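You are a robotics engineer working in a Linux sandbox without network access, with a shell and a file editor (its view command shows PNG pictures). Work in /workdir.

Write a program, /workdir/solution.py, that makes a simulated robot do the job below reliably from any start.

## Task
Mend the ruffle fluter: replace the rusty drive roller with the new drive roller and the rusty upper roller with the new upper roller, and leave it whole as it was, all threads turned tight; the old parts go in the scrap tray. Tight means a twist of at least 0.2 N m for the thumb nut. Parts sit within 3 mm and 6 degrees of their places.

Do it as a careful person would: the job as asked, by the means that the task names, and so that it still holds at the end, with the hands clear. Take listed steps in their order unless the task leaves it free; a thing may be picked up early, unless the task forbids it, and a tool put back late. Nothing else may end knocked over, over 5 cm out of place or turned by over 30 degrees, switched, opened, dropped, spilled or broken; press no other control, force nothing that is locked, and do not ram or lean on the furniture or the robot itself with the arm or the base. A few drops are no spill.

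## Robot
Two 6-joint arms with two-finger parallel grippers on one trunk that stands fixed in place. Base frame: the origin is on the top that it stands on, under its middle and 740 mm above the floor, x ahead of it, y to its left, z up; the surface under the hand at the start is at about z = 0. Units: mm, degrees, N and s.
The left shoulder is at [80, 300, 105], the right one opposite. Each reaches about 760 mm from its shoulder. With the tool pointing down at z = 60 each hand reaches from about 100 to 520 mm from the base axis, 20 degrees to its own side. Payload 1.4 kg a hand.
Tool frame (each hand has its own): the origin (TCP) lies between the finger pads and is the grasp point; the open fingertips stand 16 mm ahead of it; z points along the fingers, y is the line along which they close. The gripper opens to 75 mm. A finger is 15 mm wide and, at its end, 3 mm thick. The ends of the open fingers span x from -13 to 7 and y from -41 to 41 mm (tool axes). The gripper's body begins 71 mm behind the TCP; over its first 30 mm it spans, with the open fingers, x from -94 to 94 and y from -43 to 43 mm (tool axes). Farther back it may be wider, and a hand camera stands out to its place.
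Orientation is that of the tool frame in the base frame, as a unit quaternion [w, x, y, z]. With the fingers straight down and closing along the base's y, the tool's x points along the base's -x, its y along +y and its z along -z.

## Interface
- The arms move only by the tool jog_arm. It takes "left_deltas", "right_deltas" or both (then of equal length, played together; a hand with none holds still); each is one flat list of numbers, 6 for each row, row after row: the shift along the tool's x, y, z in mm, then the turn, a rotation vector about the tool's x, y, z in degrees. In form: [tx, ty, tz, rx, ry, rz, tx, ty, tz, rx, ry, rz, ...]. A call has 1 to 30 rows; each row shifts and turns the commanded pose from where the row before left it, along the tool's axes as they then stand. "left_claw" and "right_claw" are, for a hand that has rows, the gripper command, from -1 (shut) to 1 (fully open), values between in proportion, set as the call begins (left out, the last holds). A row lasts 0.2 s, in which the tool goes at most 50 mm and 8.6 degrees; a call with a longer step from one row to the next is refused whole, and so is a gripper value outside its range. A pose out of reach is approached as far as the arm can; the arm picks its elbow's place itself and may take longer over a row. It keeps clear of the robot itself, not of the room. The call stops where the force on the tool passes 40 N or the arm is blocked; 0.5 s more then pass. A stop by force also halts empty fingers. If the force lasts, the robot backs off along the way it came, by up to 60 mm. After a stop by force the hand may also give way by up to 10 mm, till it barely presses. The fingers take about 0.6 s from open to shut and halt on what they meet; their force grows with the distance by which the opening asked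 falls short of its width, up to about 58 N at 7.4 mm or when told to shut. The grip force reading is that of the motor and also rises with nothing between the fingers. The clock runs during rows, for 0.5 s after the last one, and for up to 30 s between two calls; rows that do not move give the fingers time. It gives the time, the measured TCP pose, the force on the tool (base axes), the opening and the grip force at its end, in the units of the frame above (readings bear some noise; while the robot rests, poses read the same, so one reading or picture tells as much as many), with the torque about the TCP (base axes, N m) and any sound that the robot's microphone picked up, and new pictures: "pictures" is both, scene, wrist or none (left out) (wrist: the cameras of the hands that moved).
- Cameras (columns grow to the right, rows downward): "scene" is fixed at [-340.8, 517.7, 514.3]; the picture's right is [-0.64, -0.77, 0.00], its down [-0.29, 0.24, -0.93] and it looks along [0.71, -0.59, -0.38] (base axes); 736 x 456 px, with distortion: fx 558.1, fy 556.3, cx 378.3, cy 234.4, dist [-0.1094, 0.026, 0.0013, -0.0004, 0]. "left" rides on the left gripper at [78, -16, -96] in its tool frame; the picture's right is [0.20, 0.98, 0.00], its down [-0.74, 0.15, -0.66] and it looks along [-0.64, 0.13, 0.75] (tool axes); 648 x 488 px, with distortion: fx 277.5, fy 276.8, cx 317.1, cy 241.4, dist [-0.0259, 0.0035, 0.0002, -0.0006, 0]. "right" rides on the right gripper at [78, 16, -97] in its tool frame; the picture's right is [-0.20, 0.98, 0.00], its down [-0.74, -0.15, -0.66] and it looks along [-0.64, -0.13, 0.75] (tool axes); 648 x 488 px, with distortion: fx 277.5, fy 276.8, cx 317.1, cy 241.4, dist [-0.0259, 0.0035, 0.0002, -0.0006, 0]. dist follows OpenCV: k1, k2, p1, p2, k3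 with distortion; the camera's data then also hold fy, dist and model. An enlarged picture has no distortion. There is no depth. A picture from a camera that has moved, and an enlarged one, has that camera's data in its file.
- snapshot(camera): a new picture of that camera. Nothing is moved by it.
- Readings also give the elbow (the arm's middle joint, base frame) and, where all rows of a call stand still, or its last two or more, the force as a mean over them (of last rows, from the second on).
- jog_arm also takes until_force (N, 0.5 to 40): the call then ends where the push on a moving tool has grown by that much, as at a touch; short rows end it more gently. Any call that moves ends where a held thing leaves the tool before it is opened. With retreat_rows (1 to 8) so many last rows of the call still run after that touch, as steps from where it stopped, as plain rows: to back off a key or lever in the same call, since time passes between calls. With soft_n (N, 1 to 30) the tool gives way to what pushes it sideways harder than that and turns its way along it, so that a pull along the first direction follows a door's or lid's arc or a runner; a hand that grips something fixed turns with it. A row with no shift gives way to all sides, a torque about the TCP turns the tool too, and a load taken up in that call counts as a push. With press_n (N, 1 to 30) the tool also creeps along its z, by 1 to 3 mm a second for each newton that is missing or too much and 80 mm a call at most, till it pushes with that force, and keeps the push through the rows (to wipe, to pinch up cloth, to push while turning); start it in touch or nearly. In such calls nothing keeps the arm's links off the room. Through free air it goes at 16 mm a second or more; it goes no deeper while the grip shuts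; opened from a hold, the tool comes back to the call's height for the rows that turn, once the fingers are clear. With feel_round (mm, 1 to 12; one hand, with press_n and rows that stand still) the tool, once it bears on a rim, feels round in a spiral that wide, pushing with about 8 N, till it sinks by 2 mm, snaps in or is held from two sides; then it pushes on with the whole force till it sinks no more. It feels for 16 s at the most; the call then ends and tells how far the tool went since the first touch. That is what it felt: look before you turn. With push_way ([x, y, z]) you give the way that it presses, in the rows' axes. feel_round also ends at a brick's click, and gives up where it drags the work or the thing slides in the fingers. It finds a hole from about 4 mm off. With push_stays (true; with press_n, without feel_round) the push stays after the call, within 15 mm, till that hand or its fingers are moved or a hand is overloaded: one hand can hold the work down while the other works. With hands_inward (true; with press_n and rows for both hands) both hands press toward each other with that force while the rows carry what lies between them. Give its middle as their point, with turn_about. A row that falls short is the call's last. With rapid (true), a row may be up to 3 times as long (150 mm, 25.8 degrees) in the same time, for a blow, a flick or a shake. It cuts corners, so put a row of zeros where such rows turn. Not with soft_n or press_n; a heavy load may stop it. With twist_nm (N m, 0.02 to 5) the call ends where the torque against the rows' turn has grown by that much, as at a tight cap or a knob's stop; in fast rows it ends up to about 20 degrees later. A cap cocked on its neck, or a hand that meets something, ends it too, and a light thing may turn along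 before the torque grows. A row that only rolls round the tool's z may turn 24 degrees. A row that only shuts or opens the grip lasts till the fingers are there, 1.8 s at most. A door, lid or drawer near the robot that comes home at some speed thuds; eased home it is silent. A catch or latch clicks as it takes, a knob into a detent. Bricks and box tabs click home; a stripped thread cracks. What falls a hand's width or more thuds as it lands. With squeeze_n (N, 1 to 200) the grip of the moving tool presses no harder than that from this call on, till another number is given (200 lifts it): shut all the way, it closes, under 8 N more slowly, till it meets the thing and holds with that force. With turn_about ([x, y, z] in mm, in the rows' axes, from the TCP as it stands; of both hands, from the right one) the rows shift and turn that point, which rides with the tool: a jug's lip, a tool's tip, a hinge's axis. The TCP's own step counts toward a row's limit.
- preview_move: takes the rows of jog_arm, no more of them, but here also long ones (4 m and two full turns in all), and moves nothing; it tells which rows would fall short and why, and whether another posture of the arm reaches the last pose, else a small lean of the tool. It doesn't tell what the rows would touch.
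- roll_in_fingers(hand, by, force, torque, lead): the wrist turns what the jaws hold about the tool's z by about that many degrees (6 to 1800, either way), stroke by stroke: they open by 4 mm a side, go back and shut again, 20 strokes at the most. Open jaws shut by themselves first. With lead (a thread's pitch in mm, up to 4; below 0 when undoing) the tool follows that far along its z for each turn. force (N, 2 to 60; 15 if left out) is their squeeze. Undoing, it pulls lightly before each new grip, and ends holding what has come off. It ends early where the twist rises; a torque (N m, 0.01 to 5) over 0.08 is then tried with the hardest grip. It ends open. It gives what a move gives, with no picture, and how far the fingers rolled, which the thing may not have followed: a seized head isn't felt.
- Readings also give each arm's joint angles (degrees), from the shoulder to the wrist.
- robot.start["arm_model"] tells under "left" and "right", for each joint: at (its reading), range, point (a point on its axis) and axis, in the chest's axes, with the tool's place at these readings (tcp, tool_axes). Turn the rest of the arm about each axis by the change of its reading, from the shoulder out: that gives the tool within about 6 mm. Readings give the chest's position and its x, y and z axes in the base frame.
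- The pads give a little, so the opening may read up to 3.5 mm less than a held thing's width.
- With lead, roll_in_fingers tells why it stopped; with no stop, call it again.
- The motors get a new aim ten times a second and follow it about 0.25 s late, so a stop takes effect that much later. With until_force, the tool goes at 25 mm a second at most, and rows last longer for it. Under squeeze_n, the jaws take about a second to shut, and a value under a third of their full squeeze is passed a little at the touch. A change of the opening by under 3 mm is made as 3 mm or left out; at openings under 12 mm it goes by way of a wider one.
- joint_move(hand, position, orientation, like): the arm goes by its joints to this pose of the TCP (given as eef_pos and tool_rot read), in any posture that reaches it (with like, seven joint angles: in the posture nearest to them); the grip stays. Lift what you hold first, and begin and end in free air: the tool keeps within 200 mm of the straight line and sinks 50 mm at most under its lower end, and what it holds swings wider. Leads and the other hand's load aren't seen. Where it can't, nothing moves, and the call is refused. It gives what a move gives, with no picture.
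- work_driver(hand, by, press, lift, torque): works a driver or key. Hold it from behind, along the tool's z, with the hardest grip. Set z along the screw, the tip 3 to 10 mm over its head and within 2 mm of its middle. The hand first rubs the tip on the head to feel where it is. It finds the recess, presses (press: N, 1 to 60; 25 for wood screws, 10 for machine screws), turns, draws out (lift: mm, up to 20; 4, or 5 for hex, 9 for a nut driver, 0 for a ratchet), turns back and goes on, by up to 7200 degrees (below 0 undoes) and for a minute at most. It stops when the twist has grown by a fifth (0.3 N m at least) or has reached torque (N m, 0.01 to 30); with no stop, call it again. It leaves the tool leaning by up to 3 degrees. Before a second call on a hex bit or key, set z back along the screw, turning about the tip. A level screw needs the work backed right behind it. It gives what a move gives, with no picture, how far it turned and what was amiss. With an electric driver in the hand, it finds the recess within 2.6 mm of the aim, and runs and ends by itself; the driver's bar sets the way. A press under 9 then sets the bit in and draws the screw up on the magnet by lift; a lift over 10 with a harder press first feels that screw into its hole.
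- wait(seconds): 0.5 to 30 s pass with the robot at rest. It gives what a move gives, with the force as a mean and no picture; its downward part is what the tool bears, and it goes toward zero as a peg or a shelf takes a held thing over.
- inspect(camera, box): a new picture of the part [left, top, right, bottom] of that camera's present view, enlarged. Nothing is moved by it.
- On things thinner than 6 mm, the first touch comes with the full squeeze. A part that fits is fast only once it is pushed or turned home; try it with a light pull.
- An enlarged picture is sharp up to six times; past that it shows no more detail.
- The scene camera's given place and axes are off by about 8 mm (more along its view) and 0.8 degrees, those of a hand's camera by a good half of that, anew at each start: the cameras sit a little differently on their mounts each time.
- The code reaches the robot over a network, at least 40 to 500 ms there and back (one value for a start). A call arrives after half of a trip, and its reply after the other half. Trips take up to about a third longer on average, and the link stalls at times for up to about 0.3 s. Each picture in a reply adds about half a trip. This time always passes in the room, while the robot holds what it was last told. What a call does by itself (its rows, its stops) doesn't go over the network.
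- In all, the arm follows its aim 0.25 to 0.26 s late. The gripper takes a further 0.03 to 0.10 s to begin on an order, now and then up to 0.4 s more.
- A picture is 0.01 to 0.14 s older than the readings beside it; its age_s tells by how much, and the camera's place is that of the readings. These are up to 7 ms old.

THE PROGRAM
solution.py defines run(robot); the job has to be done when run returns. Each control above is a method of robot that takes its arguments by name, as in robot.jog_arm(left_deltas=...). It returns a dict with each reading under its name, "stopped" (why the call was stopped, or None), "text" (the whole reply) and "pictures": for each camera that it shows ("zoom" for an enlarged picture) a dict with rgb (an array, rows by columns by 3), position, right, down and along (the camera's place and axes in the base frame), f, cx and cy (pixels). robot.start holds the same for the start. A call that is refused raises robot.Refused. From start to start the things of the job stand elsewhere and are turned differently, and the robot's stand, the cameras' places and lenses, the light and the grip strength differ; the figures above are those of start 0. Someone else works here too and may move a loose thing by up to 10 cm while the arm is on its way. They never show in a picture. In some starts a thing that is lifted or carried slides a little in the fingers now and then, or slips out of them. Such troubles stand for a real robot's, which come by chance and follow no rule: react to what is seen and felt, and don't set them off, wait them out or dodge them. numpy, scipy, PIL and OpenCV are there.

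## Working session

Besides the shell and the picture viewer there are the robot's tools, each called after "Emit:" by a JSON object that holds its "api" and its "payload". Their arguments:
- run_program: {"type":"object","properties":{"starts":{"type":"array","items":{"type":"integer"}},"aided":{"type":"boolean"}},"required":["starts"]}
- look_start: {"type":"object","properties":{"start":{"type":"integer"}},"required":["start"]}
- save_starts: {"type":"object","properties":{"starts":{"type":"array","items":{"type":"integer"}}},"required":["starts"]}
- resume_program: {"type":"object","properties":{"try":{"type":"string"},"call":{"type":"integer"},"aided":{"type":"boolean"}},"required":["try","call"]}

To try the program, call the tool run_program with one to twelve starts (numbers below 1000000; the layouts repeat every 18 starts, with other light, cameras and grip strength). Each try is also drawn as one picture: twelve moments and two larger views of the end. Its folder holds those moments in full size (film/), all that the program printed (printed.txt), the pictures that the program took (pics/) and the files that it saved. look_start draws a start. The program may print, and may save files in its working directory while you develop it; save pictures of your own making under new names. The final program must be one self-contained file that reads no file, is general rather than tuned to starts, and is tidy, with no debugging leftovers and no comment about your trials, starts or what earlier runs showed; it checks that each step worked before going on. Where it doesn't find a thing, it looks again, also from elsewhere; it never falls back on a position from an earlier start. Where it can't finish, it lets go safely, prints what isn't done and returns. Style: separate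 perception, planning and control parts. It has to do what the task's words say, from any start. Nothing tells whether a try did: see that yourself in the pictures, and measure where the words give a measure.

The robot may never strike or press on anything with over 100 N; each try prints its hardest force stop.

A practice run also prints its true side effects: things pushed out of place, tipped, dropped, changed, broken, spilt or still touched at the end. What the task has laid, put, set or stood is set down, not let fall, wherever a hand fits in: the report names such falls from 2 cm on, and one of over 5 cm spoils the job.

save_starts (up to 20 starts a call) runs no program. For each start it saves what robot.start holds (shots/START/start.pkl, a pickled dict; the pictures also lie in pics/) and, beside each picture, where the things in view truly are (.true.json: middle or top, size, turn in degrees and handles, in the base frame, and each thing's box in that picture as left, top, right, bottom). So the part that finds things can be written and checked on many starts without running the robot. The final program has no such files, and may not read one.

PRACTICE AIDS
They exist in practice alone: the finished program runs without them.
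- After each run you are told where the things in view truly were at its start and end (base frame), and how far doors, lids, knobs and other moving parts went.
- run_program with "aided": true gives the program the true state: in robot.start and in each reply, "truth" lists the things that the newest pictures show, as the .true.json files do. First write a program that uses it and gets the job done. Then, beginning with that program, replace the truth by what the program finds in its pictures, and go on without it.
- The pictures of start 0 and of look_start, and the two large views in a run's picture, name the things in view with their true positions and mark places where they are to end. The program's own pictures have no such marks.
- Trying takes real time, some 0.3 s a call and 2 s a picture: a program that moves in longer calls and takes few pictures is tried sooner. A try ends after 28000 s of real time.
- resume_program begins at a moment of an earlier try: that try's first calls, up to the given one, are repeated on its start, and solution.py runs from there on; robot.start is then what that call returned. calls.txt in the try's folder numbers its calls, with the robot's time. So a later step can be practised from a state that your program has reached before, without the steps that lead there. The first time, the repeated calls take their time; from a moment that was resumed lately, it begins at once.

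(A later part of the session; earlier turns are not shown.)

```bash
cd /workdir; cut -c1-420 $(ls -d runs/* | tail -1)/log.txt
```

```text
  #1 t2.3 jog_arm {'left_deltas': (8, [122.7, -63.4, -54.8, -0.8, -1.2, 0.1])} -> p[281.3, 229.5, 167.6] F[5.8, 0.1, 2.4] M[-0.07, 0.01, -0.08] op75.0 g0.1  
  fit1 score 0.95 n164 f344 d[ 0.9  3.9 -2.6 -0.2 -0.1 -0. ] sd[0.2 0.1 0.3 0.2 0.2 0.2] 0.0s
cal True [ 0.87  3.86 -2.57 -0.16 -0.1  -0.02]
  #3 t5.7 jog_arm {'left_deltas': (11, [-18.8, -216.4, -14.4, 10.8, -10.2, -0.5])} -> p[288.1, 19.2, 199.1] F[-1.7, 2.0, -1.2] M[0.05, 0.07, -0.04] op75.0 g0.0  
[Patch(x=np.float64(297.04387568299967), y=np.float64(-4.440619531876223), yaw=-1.7357025146484375, length=147.3868865966797, width=48.46260070800781)]
  fit2 score 0.85 n717 f278 d[ 9.6  4.2 -1.7 -0.3  1.1 -0.2] sd[0.1 0.1 0.2 0.1 0.1 0.1] 1.6s
[[ 1.   -0.    0.    0.02]
 [ 0.    1.   -0.    0.06]
 [-0.    0.    1.    0.27]
 [ 0.    0.    0.    1.  ]]
  #5 t9.1 jog_arm {'left_deltas': (2, [-27.3, 18.9, 14.2, -1.7, 4.5, 11.8])} -> p[320.9, 30.5, 188.8] F[-1.3, 0.4, -1.0] M[0.04, -0.07, 0.11] op75.0 g0.0  
  fit3 score 0.82 n603 f278 d[-0.1  1.9  1.  -0.1  0.2  0.2] sd[0.1 0.1 0.2 0.1 0.1 0.1] 0.5s
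  #7 t13.0 jog_arm {'left_deltas': (10, [-4.0, 3.1, 1.9, 0.1, -1.8, 60.3])} -> p[324.2, 30.8, 187.4] F[0.5, -0.2, 1.0] M[0.11, 0.1, 0.09] op75.0 g0.1  
  fit4 score 0.77 n614 f278 d[-2.   0.7  0.5 -0.1  0.4 -0.3] sd[0.1 0.2 0.2 0.1 0.1 0.1] 0.5s
  #9 t15.1 jog_arm {'left_claw': 0.17333333333333334, 'left_deltas': (1, [0.0, 0.0, 0.0, 0.0, 0.0, 0.0])} -> p[324.0, 30.5, 187.1] F[-2.3, 2.8, -2.1] M[0.02, 0.04, 0.05] op44.1 g0.1  
  #10 t16.9 jog_arm {'left_deltas': (5, [65.7, -11.2, 23.1, 4.1, 12.7, -28.1])} -> p[290.2, 74.8, 150.7] F[6.4, -5.7, 3.2] M[0.03, -0.04, -0.1] op44.1 g0.0  
  #11 t17.9 jog_arm {'left_deltas': (1, [-0.9, 2.7, -1.4, -0.1, -0.5, -0.1])} -> p[291.1, 76.6, 152.3] F[-1.1, -1.2, -0.2] M[-0.06, -0.07, 0.01] op44.1 g0.1  
  #12 t18.9 jog_arm {'left_deltas': (1, [-1.5, 1.0, 0.2, -0.2, -0.3, 0.1])} -> p[292.2, 77.6, 152.0] F[1.1, 0.0, -0.2] M[-0.03, -0.05, -0.04] op44.1 g0.1  
  #13 t19.9 jog_arm {'left_deltas': (1, [-1.5, -0.4, -0.1, -0.1, -0.3, 0.4])} -> p[291.8, 77.5, 152.0] F[-3.6, 3.4, -3.8] M[-0.02, -0.05, 0.0] op44.1 g0.0  
  #14 t20.8 jog_arm {'left_deltas': (1, [-1.6, -0.2, -0.1, -0.2, -0.4, 0.4])} -> p[292.3, 77.1, 151.9] F[1.6, -1.1, -0.5] M[0.0, 0.02, 0.04] op44.1 g0.1  
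  #15 t22.0 jog_arm {'left_deltas': (1, [-1.1, -0.3, -0.2, -0.1, -0.0, 0.2])} -> p[292.6, 77.0, 152.0] F[2.9, -4.3, 2.4] M[0.06, 0.03, 0.05] op44.1 g0.1  
  #16 t23.0 jog_arm {'left_deltas': (1, [-0.9, -0.5, -0.1, -0.1, 0.0, -0.0])} -> p[292.2, 76.6, 152.2] F[-1.8, 0.9, -2.2] M[-0.02, 0.0, 0.0] op44.1 g0.1  
  fit5 score 0.85 n630 f278 d[-2.8 -0.3 -0.8 -0.2  0.3 -0.2] sd[0.1 0.1 0.2 0.1 0.1 0.1] 0.5s
  #18 t25.3 jog_arm {'left_deltas': (3, [4.1, -2.7, 24.2, 0.6, 0.4, 0.3])} -> p[289.4, 77.5, 128.3] F[3.2, -2.6, 1.9] M[0.11, 0.0, 0.05] op44.1 g0.0  
  #19 t26.3 jog_arm {'left_deltas': (1, [-1.5, -0.5, -1.6, 0.1, -0.6, 0.0])} -> p[291.0, 76.2, 129.6] F[4.2, -2.0, 1.5] M[0.06, -0.02, 0.03] op44.1 g0.0  
  fit6 score 0.81 n585 f278 d[-0.6 -1.1  0.5 -0.2 -0.  -0.1] sd[0.1 0.1 0.2 0.1 0.1 0.1] 0.4s
  #21 t28.1 jog_arm {'left_deltas': (1, [-0.1, -1.2, -0.9, 0.2, 0.0, 0.2])} -> p[290.5, 76.0, 129.7] F[2.7, -2.4, 1.0] M[0.08, -0.02, 0.0] op44.1 g0.2  
  #22 t29.1 jog_arm {'left_deltas': (1, [0.2, -1.1, -0.5, 0.1, -0.0, 0.1])} -> p[289.5, 75.2, 129.8] F[1.8, -1.5, -0.7] M[0.0, 0.0, -0.04] op44.1 g0.0  
tool [[ -0.73   0.69   0.   -20.42]
 [  0.69   0.73   0.    74.44]
 [  0.     0.    -1.   130.56]
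 [  0.     0.     0.     1.  ]] [43.71 21.28 78.18 81.07 88.2  -1.72]
  #24 t79.6 roll_in_fingers {'hand': 'left', 'by': -720, 'lead': -1.0, 'force': 25, 'torque': 1.0} -> p[294.4, 72.5, 123.6] F[2.7, -1.4, -0.5] M[0.09, -0.09, 0.06] op41.1 g21.7 the grip shut on nothing fingers rolled: -100.0 | strokes: 2 | stopped: the grip shut on nothing
tool [-14.62  74.39 124.56] [ 0.02 -0.02 -1.  ] 83.07622371506551 [ 36.18   5.61  99.44  73.69  87.82 117.44]
[{'name': 'thumb nut', 'centre': [289.0, 74.0, 112.0], 'size': [26.0, 26.0, 34.0], 'yaw': 8.0, 'tilt': 0, 'foot_top_z': [95.0, 129.0]}, {'name': 'thumb nut', 'centre': [331.0, -74.0, 112.0], 'size': [26.0, 26.0, 34.0], 'yaw': -89.0, 'tilt': 0, 'foot_top_z': [95.0, 129.0]}]
  #26 t82.3 roll_in_fingers {'hand': 'left', 'by': -720, 'lead': -1.0, 'force': 25, 'torque': 1.0} -> p[294.5, 72.6, 123.6] F[3.1, -1.4, -0.2] M[0.06, -0.09, 0.1] op40.8 g26.6 the jaws are shut, and hold nothing fingers rolled: 0.0 | strokes: 0 | stopped: the jaws are shut, and hold nothing
tool [-14.52  74.49 124.56] [ 0.02 -0.02 -1.  ] 83.0701416919699 [ 36.15   5.62  99.44  73.69  87.82 117.42]
[{'name': 'thumb nut', 'centre': [289.0, 74.0, 112.0], 'size': [26.0, 26.0, 34.0], 'yaw': 8.0, 'tilt': 0, 'foot_top_z': [95.0, 129.0]}, {'name': 'thumb nut', 'centre': [331.0, -74.0, 112.0], 'size': [26.0, 26.0, 34.0], 'yaw': -89.0, 'tilt': 0, 'foot_top_z': [95.0, 129.0]}]
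  #28 t85.0 roll_in_fingers {'hand': 'left', 'by': -720, 'lead': -1.0, 'force': 25, 'torque': 1.0} -> p[294.7, 72.8, 123.6] F[4.5, -2.1, 0.8] M[0.09, -0.08, 0.01] op40.8 g25.9 the jaws are shut, and hold nothing fingers rolled: 0.0 | strokes: 0 | stopped: the jaws are shut, and hold nothing
tool [-14.33  74.7  124.57] [ 0.02 -0.02 -1.  ] 83.13659230306372 [ 36.09   5.51  99.57  73.55  87.79 117.43]
[{'name': 'thumb nut', 'centre': [289.0, 74.0, 112.0], 'size': [26.0, 26.0, 34.0], 'yaw': 8.0, 'tilt': 0, 'foot_top_z': [95.0, 129.0]}, {'name': 'thumb nut', 'centre': [331.0, -74.0, 112.0], 'size': [26.0, 26.0, 34.0], 'yaw': -89.0, 'tilt': 0, 'foot_top_z': [95.0, 129.0]}]
  #30 t87.7 roll_in_fingers {'hand': 'left', 'by': -720, 'lead': -1.0, 'force': 25, 'torque': 1.0} -> p[294.9, 73.0, 123.6] F[3.1, -2.4, 0.9] M[0.05, -0.14, 0.04] op40.8 g25.3 the jaws are shut, and hold nothing fingers rolled: 0.0 | strokes: 0 | stopped: the jaws are shut, and hold nothing
tool [-13.7   75.36 124.57] [ 0.02 -0.02 -1.  ] 83.2329531265379 [ 36.03   5.52  99.56  73.55  87.79 117.38]
[{'name': 'thumb nut', 'centre': [289.0, 74.0, 112.0], 'size': [26.0, 26.0, 34.0], 'yaw': 8.0, 'tilt': 0, 'foot_top_z': [95.0, 129.0]}, {'name': 'thumb nut', 'centre': [331.0, -74.0, 112.0], 'size': [26.0, 26.0, 34.0], 'yaw': -89.0, 'tilt': 0, 'foot_top_z': [95.0, 129.0]}]
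  #32 t90.3 roll_in_fingers {'hand': 'left', 'by': -720, 'lead': -1.0, 'force': 25, 'torque': 1.0} -> p[294.9, 73.0, 123.6] F[2.8, -3.1, 1.0] M[0.07, -0.15, 0.01] op40.8 g26.5 the jaws are shut, and hold nothing fingers rolled: 0.0 | strokes: 0 | stopped: the jaws are shut, and hold nothing
tool [-13.4   75.66 124.58] [ 0.02 -0.02 -1.  ] 83.41521296435906 [ 36.1    5.49  99.58  73.54  87.9  117.53]
[{'name': 'thumb nut', 'centre': [289.0, 74.0, 112.0], 'size': [26.0, 26.0, 34.0], 'yaw': 8.0, 'tilt': 0, 'foot_top_z': [95.0, 129.0]}, {'name': 'thumb nut', 'centre': [331.0, -74.0, 112.0], 'size': [26.0, 26.0, 34.0], 'yaw': -89.0, 'tilt': 0, 'foot_top_z': [95.0, 129.0]}]
```

```bash
cd /workdir && ls && wc -l src/* dev/* && cat src/a_geom.py src/b_models.py
```

```text
dev
pics
runs
shots
solution.py
src
start0
tab.py
    93 src/a_geom.py
    93 src/b_models.py
   267 src/c_vision.py
    93 src/d_kin.py
   165 src/e_arm.py
     1 dev/Ts.pkl
     3 dev/Ts2.pkl
    26 dev/arm0.py
    43 dev/base.py
    27 dev/bundle.py
     9 dev/chk.py
    32 dev/debug.py
    21 dev/dims0.py
    14 dev/dims1.py
    20 dev/e1.py
    13 dev/e2.py
    22 dev/e3.py
    15 dev/e4.py
    16 dev/e5.py
    36 dev/e6.py
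    26 dev/e7.py
   287 dev/errs.pkl
    17 dev/fing0.py
    52 dev/fing1.py
    15 dev/lib.py
     2 dev/mk.sh
    11 dev/mont.py
    14 dev/reach.py
     8 dev/t1.py
    20 dev/t2.py
    13 dev/t3.py
     9 dev/t4.py
   132 dev/vis0.py
  1615 total
"""Mends the ruffle fluter: both rusty rollers go to the scrap tray, the new ones take their places.

Lengths are in mm and angles in degrees. Poses are 4x4 matrices. The bench frame is that of the
bolted-down fluter: origin under its middle, y along the rollers (the knob at -y), z up.
"""
from collections import namedtuple

import cv2
import numpy as np
from scipy.spatial.transform import Rotation


# ================================================================ geometry

def turn(degrees):
    """Rotation matrix of a rotation vector."""
    return cv2.Rodrigues(np.radians(np.asarray(degrees, float)))[0]


def turn_of(matrix):
    """Rotation vector of a rotation matrix or a pose."""
    return np.degrees(Rotation.from_matrix(matrix[:3, :3]).as_rotvec())


def pose(at=(0, 0, 0), rotation=None):
    result = np.eye(4)
    result[:3, 3] = at
    if rotation is not None:
        result[:3, :3] = rotation
    return result


def inverse(p):
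    return pose(-p[:3, :3].T @ p[:3, 3], p[:3, :3].T)


def apply(p, points):
    return np.asarray(points, float) @ p[:3, :3].T + p[:3, 3]


def from_twist(twist):
    return pose(twist[:3], turn(twist[3:]))


def twist_of(p):
    return np.r_[p[:3, 3], turn_of(p)]


def adjoint(p):
    """Carries small twists from the frame of a pose to its parent frame."""
    r = p[:3, :3]
    return np.block([[r, np.radians(np.cross(p[:3, 3], r.T).T)], [np.zeros((3, 3)), r]])


def flat(x, y, z=0.0, yaw=0.0):
    return pose((x, y, z), turn((0, 0, yaw)))


def raised(p, height):
    return pose((0, 0, height)) @ p


def yaw_of(p):
    return np.degrees(np.arctan2(-p[0, 1], p[1, 1]))


def unit(vector):
    return vector / (np.linalg.norm(vector, axis=-1, keepdims=True) + 1e-12)


def angle_between(a, b):
    return np.degrees(np.arccos(np.clip(unit(a) @ unit(b), -1, 1)))


def swing(a, b):
    """The least rotation that brings direction a to direction b."""
    return turn(unit(np.cross(a, b)) * angle_between(a, b))


def spread(*deviations):
    """Covariance of independent errors."""
    return np.diag(np.square(np.array(deviations, float)))


def hand_down(at, yaw=0.0, lean=0.0, toward=None):
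    """Tool pose with the fingers down, leaning so that they point toward an azimuth.

    At yaw 0 the jaws close along y and the camera looks along +x.
    """
    azimuth = np.radians(yaw if toward is None else toward)
    leaning = turn(lean * np.array([np.sin(azimuth), -np.cos(azimuth), 0]))
    return pose(at, leaning @ turn((0, 0, yaw)) @ np.diag([-1.0, 1.0, -1.0]))


# ================================================================ perception: what things look like

COLOURS = {
    "table": (130, 128, 115), "black": (32, 32, 32), "red": (125, 25, 28), "brass": (135, 98, 25),
    "steel": (175, 175, 170), "rust": (78, 38, 26), "rusty knob": (50, 26, 22),
    "wood": (155, 103, 52), "blue": (38, 75, 125),
}
MATERIALS = list(COLOURS)


def shade(rgb):
    """Log brightness and two log chroma channels: steps in them hardly depend on the light."""
    log = np.log(np.asarray(rgb, np.float32) + 12)
    return np.stack([log.mean(-1), 1.5 * (log[..., 0] - log[..., 1]), log[..., 1] - log[..., 2]], -1)


SHADES = shade(list(COLOURS.values()))

Solid = namedtuple("Solid", "round pose half material bevel")


def block(xs, ys, zs, material, bevel=0.5):
    spans = np.array([xs, ys, zs], float)
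    return Solid(False, pose(spans.mean(1)), np.ptp(spans, axis=1) / 2, MATERIALS.index(material), bevel)


def peg(x, y, zs, diameter, material):
    """An upright cylinder."""
    half = np.array([diameter, diameter, np.ptp(zs)]) / 2
    return Solid(True, pose((x, y, np.mean(zs))), half, MATERIALS.index(material), 0)


def shaft(ys, diameter, material):
    """A cylinder on the y axis."""
    return peg(0, 0, ys, diameter, material)._replace(pose=pose((0, np.mean(ys), 0), turn((90, 0, 0))))


def placed(solids, where):
    return [solid._replace(pose=where @ solid.pose) for solid in solids]


STUDS = {"left": (-21, 74), "right": (21, -74)}
POST_TOP, PLATE_TOP, STUD_TOP = 89, 95, 107
NUT_HEIGHT = 34


def frame_shape():
    solids = [block((-49.7, 49.7), (-99.7, 99.7), (0, 15.5), "black", 2.5)]
    for end in (-1, 1):
        ys = (61 * end, 85 * end)
        solids += [block((-30, 30), ys, (15, 47), "black"),
                   block((-30, -5.5), ys, (47, POST_TOP), "black"),
                   block((5.5, 30), ys, (47, POST_TOP), "black"),
                   block((-12, 12), (95 * end, 121.8 * end), (0, 6.5), "black"),
                   peg(0, 112 * end, (6.5, 9), 9, "steel")]
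    return solids + [peg(x, y, (POST_TOP, STUD_TOP), 6, "steel") for x, y in STUDS.values()]


def yoke_shape():
    """Origin: the middle of the plane that its feet stand on."""
    solids = [block((-7.8, 7.8), (-68, 68), (12.5, 24), "red", 1.5)]
    for end in (-1, 1):
        solids += [block((-30, 30), (61.5 * end, 85 * end), (0, 6), "red"),
                   block((-8, 8), (63 * end, 72 * end), (6, 18), "red", 1)]
    return solids


def nut_shape():
    """Origin: the mouth of its thread."""
    return [peg(0, 0, (0, 24), 13.8, "brass"), peg(0, 0, (24, NUT_HEIGHT), 25.2, "brass")]


def roller_shape(material, knob=None):
    """Origin: the middle of the fluted barrel."""
    solids = [shaft((-59, 59), 28, material), shaft((59, 85), 10, material),
              shaft((-92 if knob else -85, -59), 10, material)]
    return solids + [shaft((-105, -92), 45, knob)] if knob else solids


# The outline of the finger at +y as its camera sees it, with y counted from its pad.
FINGER_OUTLINE = np.array([(7.9, 19.2, -45), (7.3, 6.5, -12.9), (6.7, 2, 14.8), (5.4, -0.2, 15.2),
                           (-4.2, -0.4, 14.8), (-16.5, -0.4, 1), (-36, 0, -22)])
FINGER_HULLS = [np.array([(8, 0, 16), (8, 2.5, 16), (-5, 0, 16), (-5, 2.5, 16), (8, 0, -13), (8, 7, -13),
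                          (-30, 0, -13), (-30, 7, -13)]),
                np.array([(8, 0, -13), (8, 7, -13), (-30, 0, -13), (-30, 7, -13), (9, 0, -65), (9, 29, -65),
                          (-94, 0, -55), (-94, 35, -55)])]
GRIPPER_HULL = np.array([(x, y, z) for x in (-94, 8) for y in (-75, 75) for z in (-68, -105)])


def on_finger(points, side, opening):
    return (points + (0, opening / 2, 0)) * (1, side, 1)
```

```bash
cd /workdir && cat src/c_vision.py src/d_kin.py
```

```text
# ================================================================ perception: finding them in pictures

Edges = namedtuple("Edges", "points pixels normals steps")
Match = namedtuple("Match", "pose covariance score count")


def camera_pose(picture):
    axes = np.c_[picture["right"], picture["down"], picture["along"]]
    return pose(picture["position"], Rotation.from_matrix(axes).as_matrix())


class View:
    """A picture without distortion. Points and poses given to it are in the camera's frame."""

    def __init__(self, picture):
        rgb = np.asarray(picture["rgb"])
        self.size = np.array(rgb.shape[1::-1])
        self.focal = picture["f"]
        self.centre = np.array([picture["cx"], picture["cy"]]) - 0.5
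        if picture.get("dist") is not None:
            given, wanted = (np.array([[self.focal, 0, self.centre[0]], [0, fy, self.centre[1]], [0, 0, 1]])
                             for fy in (picture["fy"], self.focal))
            maps = cv2.initUndistortRectifyMap(given, np.asarray(picture["dist"], float), None, wanted,
                                               rgb.shape[1::-1], cv2.CV_32FC1)
            rgb = cv2.remap(rgb, *maps, cv2.INTER_LINEAR, borderMode=cv2.BORDER_REPLICATE)
        self.rgb = rgb
        self.free = np.ones(rgb.shape[:2], np.uint8)
        self._blurred = {}

    def blurred(self, sigma):
        if sigma not in self._blurred:
            self._blurred[sigma] = cv2.GaussianBlur(shade(self.rgb), (0, 0), sigma)
        return self._blurred[sigma]

    def project(self, points):
        return self.focal * points[..., :2] / np.maximum(points[..., 2:], 1) + self.centre

    def rays(self, pixels):
        return np.c_[(pixels - self.centre) / self.focal, np.ones(len(pixels))]

    def shows(self, points):
        pixels = self.project(points)
        inside = (points[:, 2] > 15) & (pixels > 3).all(1) & (pixels < self.size - 4).all(1)
        column, row = np.clip(pixels, 0, self.size - 1).astype(int).T
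        return inside & (self.free[row, column] > 0)

    def hide_gripper(self, tool, opening):
        hulls = [on_finger(hull, side, opening) for hull in FINGER_HULLS for side in (-1, 1)]
        for hull in hulls + [GRIPPER_HULL]:
            corners = cv2.convexHull(self.project(apply(tool, hull)).astype(np.int32))
            cv2.fillConvexPoly(self.free, corners, 0)
            cv2.polylines(self.free, [corners], True, 0, int(self.focal / 70))


def sample(image, pixels):
    pixels = pixels.astype(np.float32)
    return cv2.remap(image, pixels[..., 0], pixels[..., 1], cv2.INTER_LINEAR, borderMode=cv2.BORDER_REPLICATE)


def cast(solids, rays):
    """For rays from the camera: at what multiple of itself each meets a solid, and which (-1: none)."""
    nearest, hit = np.full(len(rays), np.inf), np.full(len(rays), -1)
    for index, solid in enumerate(solids):
        eye, way = inverse(solid.pose)[:3, 3], rays @ solid.pose[:3, :3] + 1e-12
        low, high = (-solid.half - eye) / way, (solid.half - eye) / way
        enter, leave = np.minimum(low, high).max(1), np.maximum(low, high).min(1)
        if solid.round:
            a, b = (way[:, :2] ** 2).sum(1), way[:, :2] @ eye[:2]
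            root = np.sqrt(np.maximum(b * b - a * (eye[:2] @ eye[:2] - solid.half[0] ** 2), 0))
            enter, leave = np.maximum(enter, (-b - root) / a), np.minimum(leave, (-b + root) / a)
        closer = (enter < leave) & (enter > 0) & (enter < nearest)
        nearest[closer], hit[closer] = enter[closer], index
    return nearest, hit


def outline(solid, spacing):
    """Rows of (point on a contour of the solid, its tangent, the shift that its bevel causes)."""
    eye, half = inverse(solid.pose)[:3, 3], solid.half
    pieces = [np.zeros((0, 9))]

    def add_line(middle, axis, shift):
        count = max(2, int(2 * half[axis] / spacing))
        rows = np.tile(np.r_[middle, np.eye(3)[axis], shift], (count, 1))
        rows[:, axis] = ((np.arange(count) + 0.5) / count * 2 - 1) * (half[axis] - solid.bevel)
        pieces.append(rows)

    if solid.round:
        angles = np.linspace(0, 2 * np.pi, max(20, int(2 * np.pi * half[0] / spacing)), endpoint=False)
        cos, sin, zero = np.cos(angles), np.sin(angles), 0 * angles
        opening = np.arccos(min(1, half[0] / np.hypot(eye[0], eye[1])))
        for side in (-1, 1):
            pieces.append(np.c_[np.c_[cos, sin, side + zero] * half, -sin, cos, zero, zero, zero, zero])
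            angle = np.arctan2(eye[1], eye[0]) + side * opening
            add_line(half * (np.cos(angle), np.sin(angle), 0), 2, np.zeros(3))
    else:
        for axis in range(3):
            for signs in ((-1, -1), (-1, 1), (1, -1), (1, 1)):
                corner = np.insert(np.array(signs, float), axis, 0)
                if (corner * eye > half).sum() == 1:
                    out = unit(np.cross(np.eye(3)[axis], corner * half - eye))
                    out *= np.sign(out @ corner)
                    add_line(corner * half, axis, out * solid.bevel * (1 - out @ corner))
    rows = np.vstack(pieces).reshape(-1, 3, 3) @ solid.pose[:3, :3].T
    rows[:, 0] += solid.pose[:3, 3]
    return rows


def normals_at(view, points, tangents):
    along = unit(view.project(points + 0.01 * tangents) - view.project(points))
    return np.c_[along[:, 1], -along[:, 0]]


def visible_edges(view, solids, others, spacing=2.0):
    """The contours of the solids that part two materials in this view, with the step in shade to expect."""
    outlines = [outline(solid, spacing) for solid in solids]
    owner = np.concatenate([np.full(len(rows), index) for index, rows in enumerate(outlines)])
    rows = np.vstack(outlines)
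    shown = view.shows(rows[:, 0])
    owner, (points, tangents, shifts) = owner[shown], rows[shown].transpose(1, 0, 2)
    pixels, normals = view.project(points), normals_at(view, points, tangents)
    aside = normals * view.focal / points[:, 2:]
    everything = solids + others
    depth, hit = cast(everything, np.vstack([points, view.rays(pixels - aside), view.rays(pixels + aside)]))
    hit = hit.reshape(3, -1)[1:]
    before, after = np.array([solid.material for solid in everything] + [0])[hit]
    keep = (depth[:len(points)] > 1 - 0.4 / points[:, 2]) & (before != after) & (hit == owner).any(0)
    points = (points + shifts)[keep]
    return Edges(points, view.project(points), normals[keep], (SHADES[after] - SHADES[before])[keep])


def finger_edges(view, tool, opening):
    starts, ways = FINGER_OUTLINE[:-1], np.diff(FINGER_OUTLINE, axis=0)
    counts = np.maximum(3, np.linalg.norm(ways, axis=1) // 1.5).astype(int)
    line = np.vstack([start + way * ((np.arange(count) + 0.5) / count)[:, None]
                      for start, way, count in zip(starts, ways, counts)])
    points = apply(tool, np.vstack([on_finger(line, side, opening) for side in (-1, 1)]))
    tangents = np.vstack([np.repeat(ways, counts, 0) * (-side, -1, -side) for side in (-1, 1)]) @ tool[:3, :3].T
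    shown = view.shows(points)
    points, tangents = points[shown], tangents[shown]
    steps = np.tile(SHADES[0] - SHADES[1], (len(points), 1))
    return Edges(points, view.project(points), normals_at(view, points, tangents), steps)


def edge_strength(gradients, steps, sigma):
    """How well the gradients (per pixel, across each edge) agree with the expected steps: 0 to 1."""
    along = np.einsum("nkc,nc->nk", gradients, unit(steps))
    agreement = np.clip(along / (np.linalg.norm(gradients, axis=2) + 1e-6), 0, 1)
    return along * agreement ** 2 * 5 * np.hypot(sigma, 1) / np.linalg.norm(steps, axis=1)[:, None]


def edge_candidates(view, edges, reach):
    """Offsets (in pixels, along the normals) and weights of the steps found near each expected edge."""
    sigma = 1 if reach < 14 else 2
    offsets = np.arange(-reach - 2, reach + 3)
    line = sample(view.blurred(sigma), edges.pixels[:, None] + offsets[:, None] * edges.normals[:, None])
    strength = edge_strength((line[:, 2:] - line[:, :-2]) / 2, edges.steps, sigma)
    left, middle, right = strength[:, :-2], strength[:, 1:-1], strength[:, 2:]
    peak = (middle > left) & (middle >= right) & (middle > 0.15)
    fraction = np.where(peak, 0.5 * (left - right) / np.minimum(left + right - 2 * middle, -1e-9), 0)
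    return offsets[2:-2] + fraction, np.where(peak, np.tanh(middle), 0)


def best_shift(view, edges_at, guess, reach):
    """Slides the outline across the picture, by up to reach mm, to where it meets the most edges."""
    edges = edges_at(guess)
    if len(edges.points) < 12:
        return guess, 0.0
    edges = Edges(*(field[::1 + len(field) // 250] for field in edges))
    scale = view.focal / np.median(edges.points[:, 2])
    sigma = max(1, round(scale * max(0.6, reach / 30)))
    ticks = np.arange(0, reach * scale + sigma, 1.5 * sigma)
    shifts = np.stack(np.meshgrid(*[np.r_[-ticks[:0:-1], ticks]] * 2), -1).reshape(-1, 2)
    pixels = edges.pixels[:, None] + shifts
    across = sigma * edges.normals[:, None]
    gradients = (sample(view.blurred(sigma), pixels + across) - sample(view.blurred(sigma), pixels - across))
    scores = np.tanh(edge_strength(gradients / (2 * sigma), edges.steps, sigma)).mean(0)
    best = (scores * (1 - 0.1 * (shifts ** 2).sum(1) / (reach * scale) ** 2)).argmax()
    middle = edges.pixels.mean(0)
    return pose(rotation=swing(*view.rays(np.array([middle, middle + shifts[best]])))) @ guess, scores[best]


def refine(view, edges_at, start, prior, covariance, reaches):
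    """Moves a pose till its edges lie on those of the picture, holding it to the prior as the covariance says."""
    stiffness, current = np.linalg.inv(covariance), start
    for reach in reaches:
        edges = edges_at(current)
        points, rows = edges.points, np.arange(len(edges.points))
        if len(points) < 12:
            return Match(prior, covariance, 0.0, len(points))
        scale = view.focal / np.median(points[:, 2])
        span = int(max(3, reach * scale))
        offsets, weights = edge_candidates(view, edges, span)
        slope = np.c_[edges.normals, -(edges.normals * points[:, :2]).sum(1) / points[:, 2]]
        slope = slope * view.focal / points[:, 2:] @ current[:3, :3]
        jacobian = np.c_[slope, np.radians(np.cross(apply(inverse(current), points), slope))]
        drift, step = twist_of(inverse(prior) @ current), np.zeros(6)
        for width in np.geomspace(0.7 * span, max(1, 0.25 * span), 6):
            support = weights / (1 + ((offsets - (jacobian @ step)[:, None]) / width) ** 2) ** 2
            chosen = rows, support.argmax(1)
            weighted = jacobian.T * support[chosen] / (width ** 2 + (0.5 * scale) ** 2)
            information = weighted @ jacobian + stiffness
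            step = np.linalg.solve(information, weighted @ offsets[chosen] - stiffness @ drift)
        current = current @ from_twist(step)
    agrees = (weights[chosen] > 0.2) & (np.abs(offsets[chosen] - jacobian @ step) < max(1.2, 0.7 * scale))
    return Match(current, np.linalg.inv(information), agrees.mean(), len(points))


def match(view, edges_at, prior, covariance):
    """The pose near the prior that explains the picture best; a doubtful prior is tried from several starts."""
    points = edges_at(prior).points
    if len(points) < 12:
        return Match(prior, covariance, 0.0, len(points))
    lever = adjoint(inverse(pose(points.mean(0))) @ prior)[:2]
    doubt = np.sqrt(np.trace(lever @ covariance @ lever.T))
    reaches = (7, 5, 3, 2, 1.2) if doubt > 4 else (3.5, 2, 1.2)
    best = refine(view, edges_at, prior, prior, covariance, reaches)
    draws = np.random.default_rng(0).multivariate_normal(np.zeros(6), covariance, 6 if doubt > 4 else 2)
    for draw in [np.zeros(6), *draws]:
        if best.score > 0.88:
            break
        start = best_shift(view, edges_at, prior @ from_twist(draw), min(45, 2 + 3 * doubt))[0]
        found = refine(view, edges_at, start, prior, covariance, reaches)
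        if found.score > best.score + 0.02:
            best = found
    return best


def edges_of(view, solids, others=()):
    return lambda where: visible_edges(view, placed(solids, where), list(others))


Patch = namedtuple("Patch", "x y yaw length width")


def colour_mask(view, material):
    """The pixels whose hue, with the colour cast taken out, is nearest to the material's."""
    shades = view.blurred(1)
    plain = (np.linalg.norm(shades[..., 1:], axis=2) < 0.6) & (shades[..., 0] > 4.2) & (view.free > 0)
    cast_by_light = np.median(shades[plain], axis=0)[1:] - SHADES[0, 1:] if plain.sum() > 500 else 0
    distances = np.linalg.norm(shades[..., None, 1:] - cast_by_light - SHADES[:, 1:], axis=3)
    names = [name for name in MATERIALS if name.startswith(material)]
    return np.isin(distances.argmin(2), [MATERIALS.index(name) for name in names]) & (view.free > 0)


def patches(view, camera, material, height, least_area):
    """Patches of a material, as if they lay level at that height; the largest come first."""
    cell, count = 2.0, 500
    corner = camera[:2, 3] - cell * count / 2
    grid = np.stack([*np.meshgrid(*(corner[:, None] + cell * np.arange(count))), np.full((count, count), height)], -1)
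    points = apply(inverse(camera), grid.reshape(-1, 3))
    shown = view.shows(points)
    column, row = view.project(points[shown]).round().astype(int).T
    level = np.zeros(count * count, np.uint8)
    level[shown] = colour_mask(view, material)[row, column]
    level = cv2.morphologyEx(level.reshape(count, count), cv2.MORPH_OPEN, np.ones((3, 3), np.uint8))
    level = cv2.morphologyEx(level, cv2.MORPH_CLOSE, np.ones((5, 5), np.uint8))
    found = []
    contours = cv2.findContours(level, cv2.RETR_EXTERNAL, cv2.CHAIN_APPROX_SIMPLE)[0]
    for contour in sorted(contours, key=cv2.contourArea, reverse=True):
        if cv2.contourArea(contour) * cell ** 2 >= least_area:
            middle, (width, length), yaw = cv2.minAreaRect(contour)
            if width > length:
                width, length, yaw = length, width, yaw + 90
            found.append(Patch(*(corner + cell * np.array(middle)), (yaw + 90) % 180 - 90, length * cell, width * cell))
    return found


# ================================================================ planning: the arms' kinematics

JOINTS = [0, 1, 3, 4, 5, 6]


def reading_pose(reply, hand):
    w, x, y, z = reply[hand + "_tool_rot"]
    return pose(reply[hand + "_eef_pos"], Rotation.from_quat([x, y, z, w]).as_matrix())


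class Chain:
    """An arm as its readings describe it, in the robot's base frame."""

    def __init__(self, start, hand):
        model, chest = start["arm_model"][hand], np.array(start["chest position"])
        self.rest = np.array(model["at"])[JOINTS]
        self.low, self.high = np.array(model["range"])[JOINTS].T
        self.points = np.array(model["point"])[JOINTS] + chest
        self.axes = unit(np.array(model["axis"])[JOINTS])
        self.tool = pose(model["tcp"] + chest, Rotation.from_matrix(np.array(model["tool_axes"]).T).as_matrix())

    def forward(self, angles):
        """The tool's pose, and its twist (in its own axes) for a degree of each joint."""
        link, twists = np.eye(4), []
        for point, axis, angle in zip(self.points, self.axes, angles - self.rest):
            twists.append(adjoint(link @ pose(point)) @ np.r_[0, 0, 0, axis])
            link = link @ pose(point) @ pose(rotation=turn(axis * angle)) @ pose(-point)
        tool = link @ self.tool
        return tool, adjoint(inverse(tool)) @ np.array(twists).T

    def solve(self, target, angles):
        """The joint angles for a tool pose, starting from the given ones; limits are not applied."""
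        for _ in range(40):
            tool, jacobian = self.forward(angles)
            step = np.linalg.lstsq(jacobian, twist_of(inverse(tool) @ target), rcond=None)[0]
            angles = angles + step / max(1, np.abs(step).max() / 20)
            if np.abs(step).max() < 0.003:
                break
        return angles

    def margin(self, angles):
        return min((angles - self.low).min(), (self.high - angles).min())


class Belief:
    """Where a tool truly is on the bench, given its readings: a Kalman filter fed by pictures.

    The state holds an offset and a play for each joint, a shift of the arm's foot with its turn about z,
    and a shift of the tool.
    """

    def __init__(self, chain, bench):
        self.chain, self.base = chain, inverse(bench)
        self.state = np.zeros(19)
        self.covariance = spread(*[1.8] * 6, *[0.15] * 6, 20, 20, 8, 5, 2, 2, 2)
        self.slack = np.zeros(6)

    def _parts(self, state):
        offsets = state[:6] + state[6:12] * self.slack
        return flat(*state[12:16]) @ self.base, offsets, pose(state[16:])

    @property
    def robot_frame(self):
        return self._parts(self.state)[0]

    def tool(self, angles, state=None):
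        foot, offsets, tip = self._parts(self.state if state is None else state)
        return foot @ self.chain.forward(angles + offsets)[0] @ tip

    def angles(self, target, near):
        foot, offsets, tip = self._parts(self.state)
        return self.chain.solve(inverse(foot) @ target @ inverse(tip), near + offsets) - offsets

    def sensitivity(self, angles):
        back = inverse(self.tool(angles))
        return np.array([twist_of(back @ self.tool(angles, self.state + 0.01 * step)) / 0.01
                         for step in np.eye(len(self.state))]).T

    def moved(self, change):
        self.slack = np.clip(self.slack + change / 0.3, -1, 1)
        travel = np.abs(change)
        self.loosen(np.sqrt(0.07 ** 2 * np.minimum(travel, 1) + 0.025 ** 2 * travel))

    def loosen(self, degrees):
        self.covariance[:6, :6] += spread(*degrees * np.ones(6))

    def learn(self, lever, expected, innovation, remaining):
        """Takes in a fit that moved a pose by innovation and cut its covariance from expected to remaining."""
        gain = self.covariance @ lever.T @ np.linalg.inv(expected)
        self.state = self.state + gain @ innovation
        self.covariance = self.covariance - gain @ (expected - remaining) @ gain.T
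```

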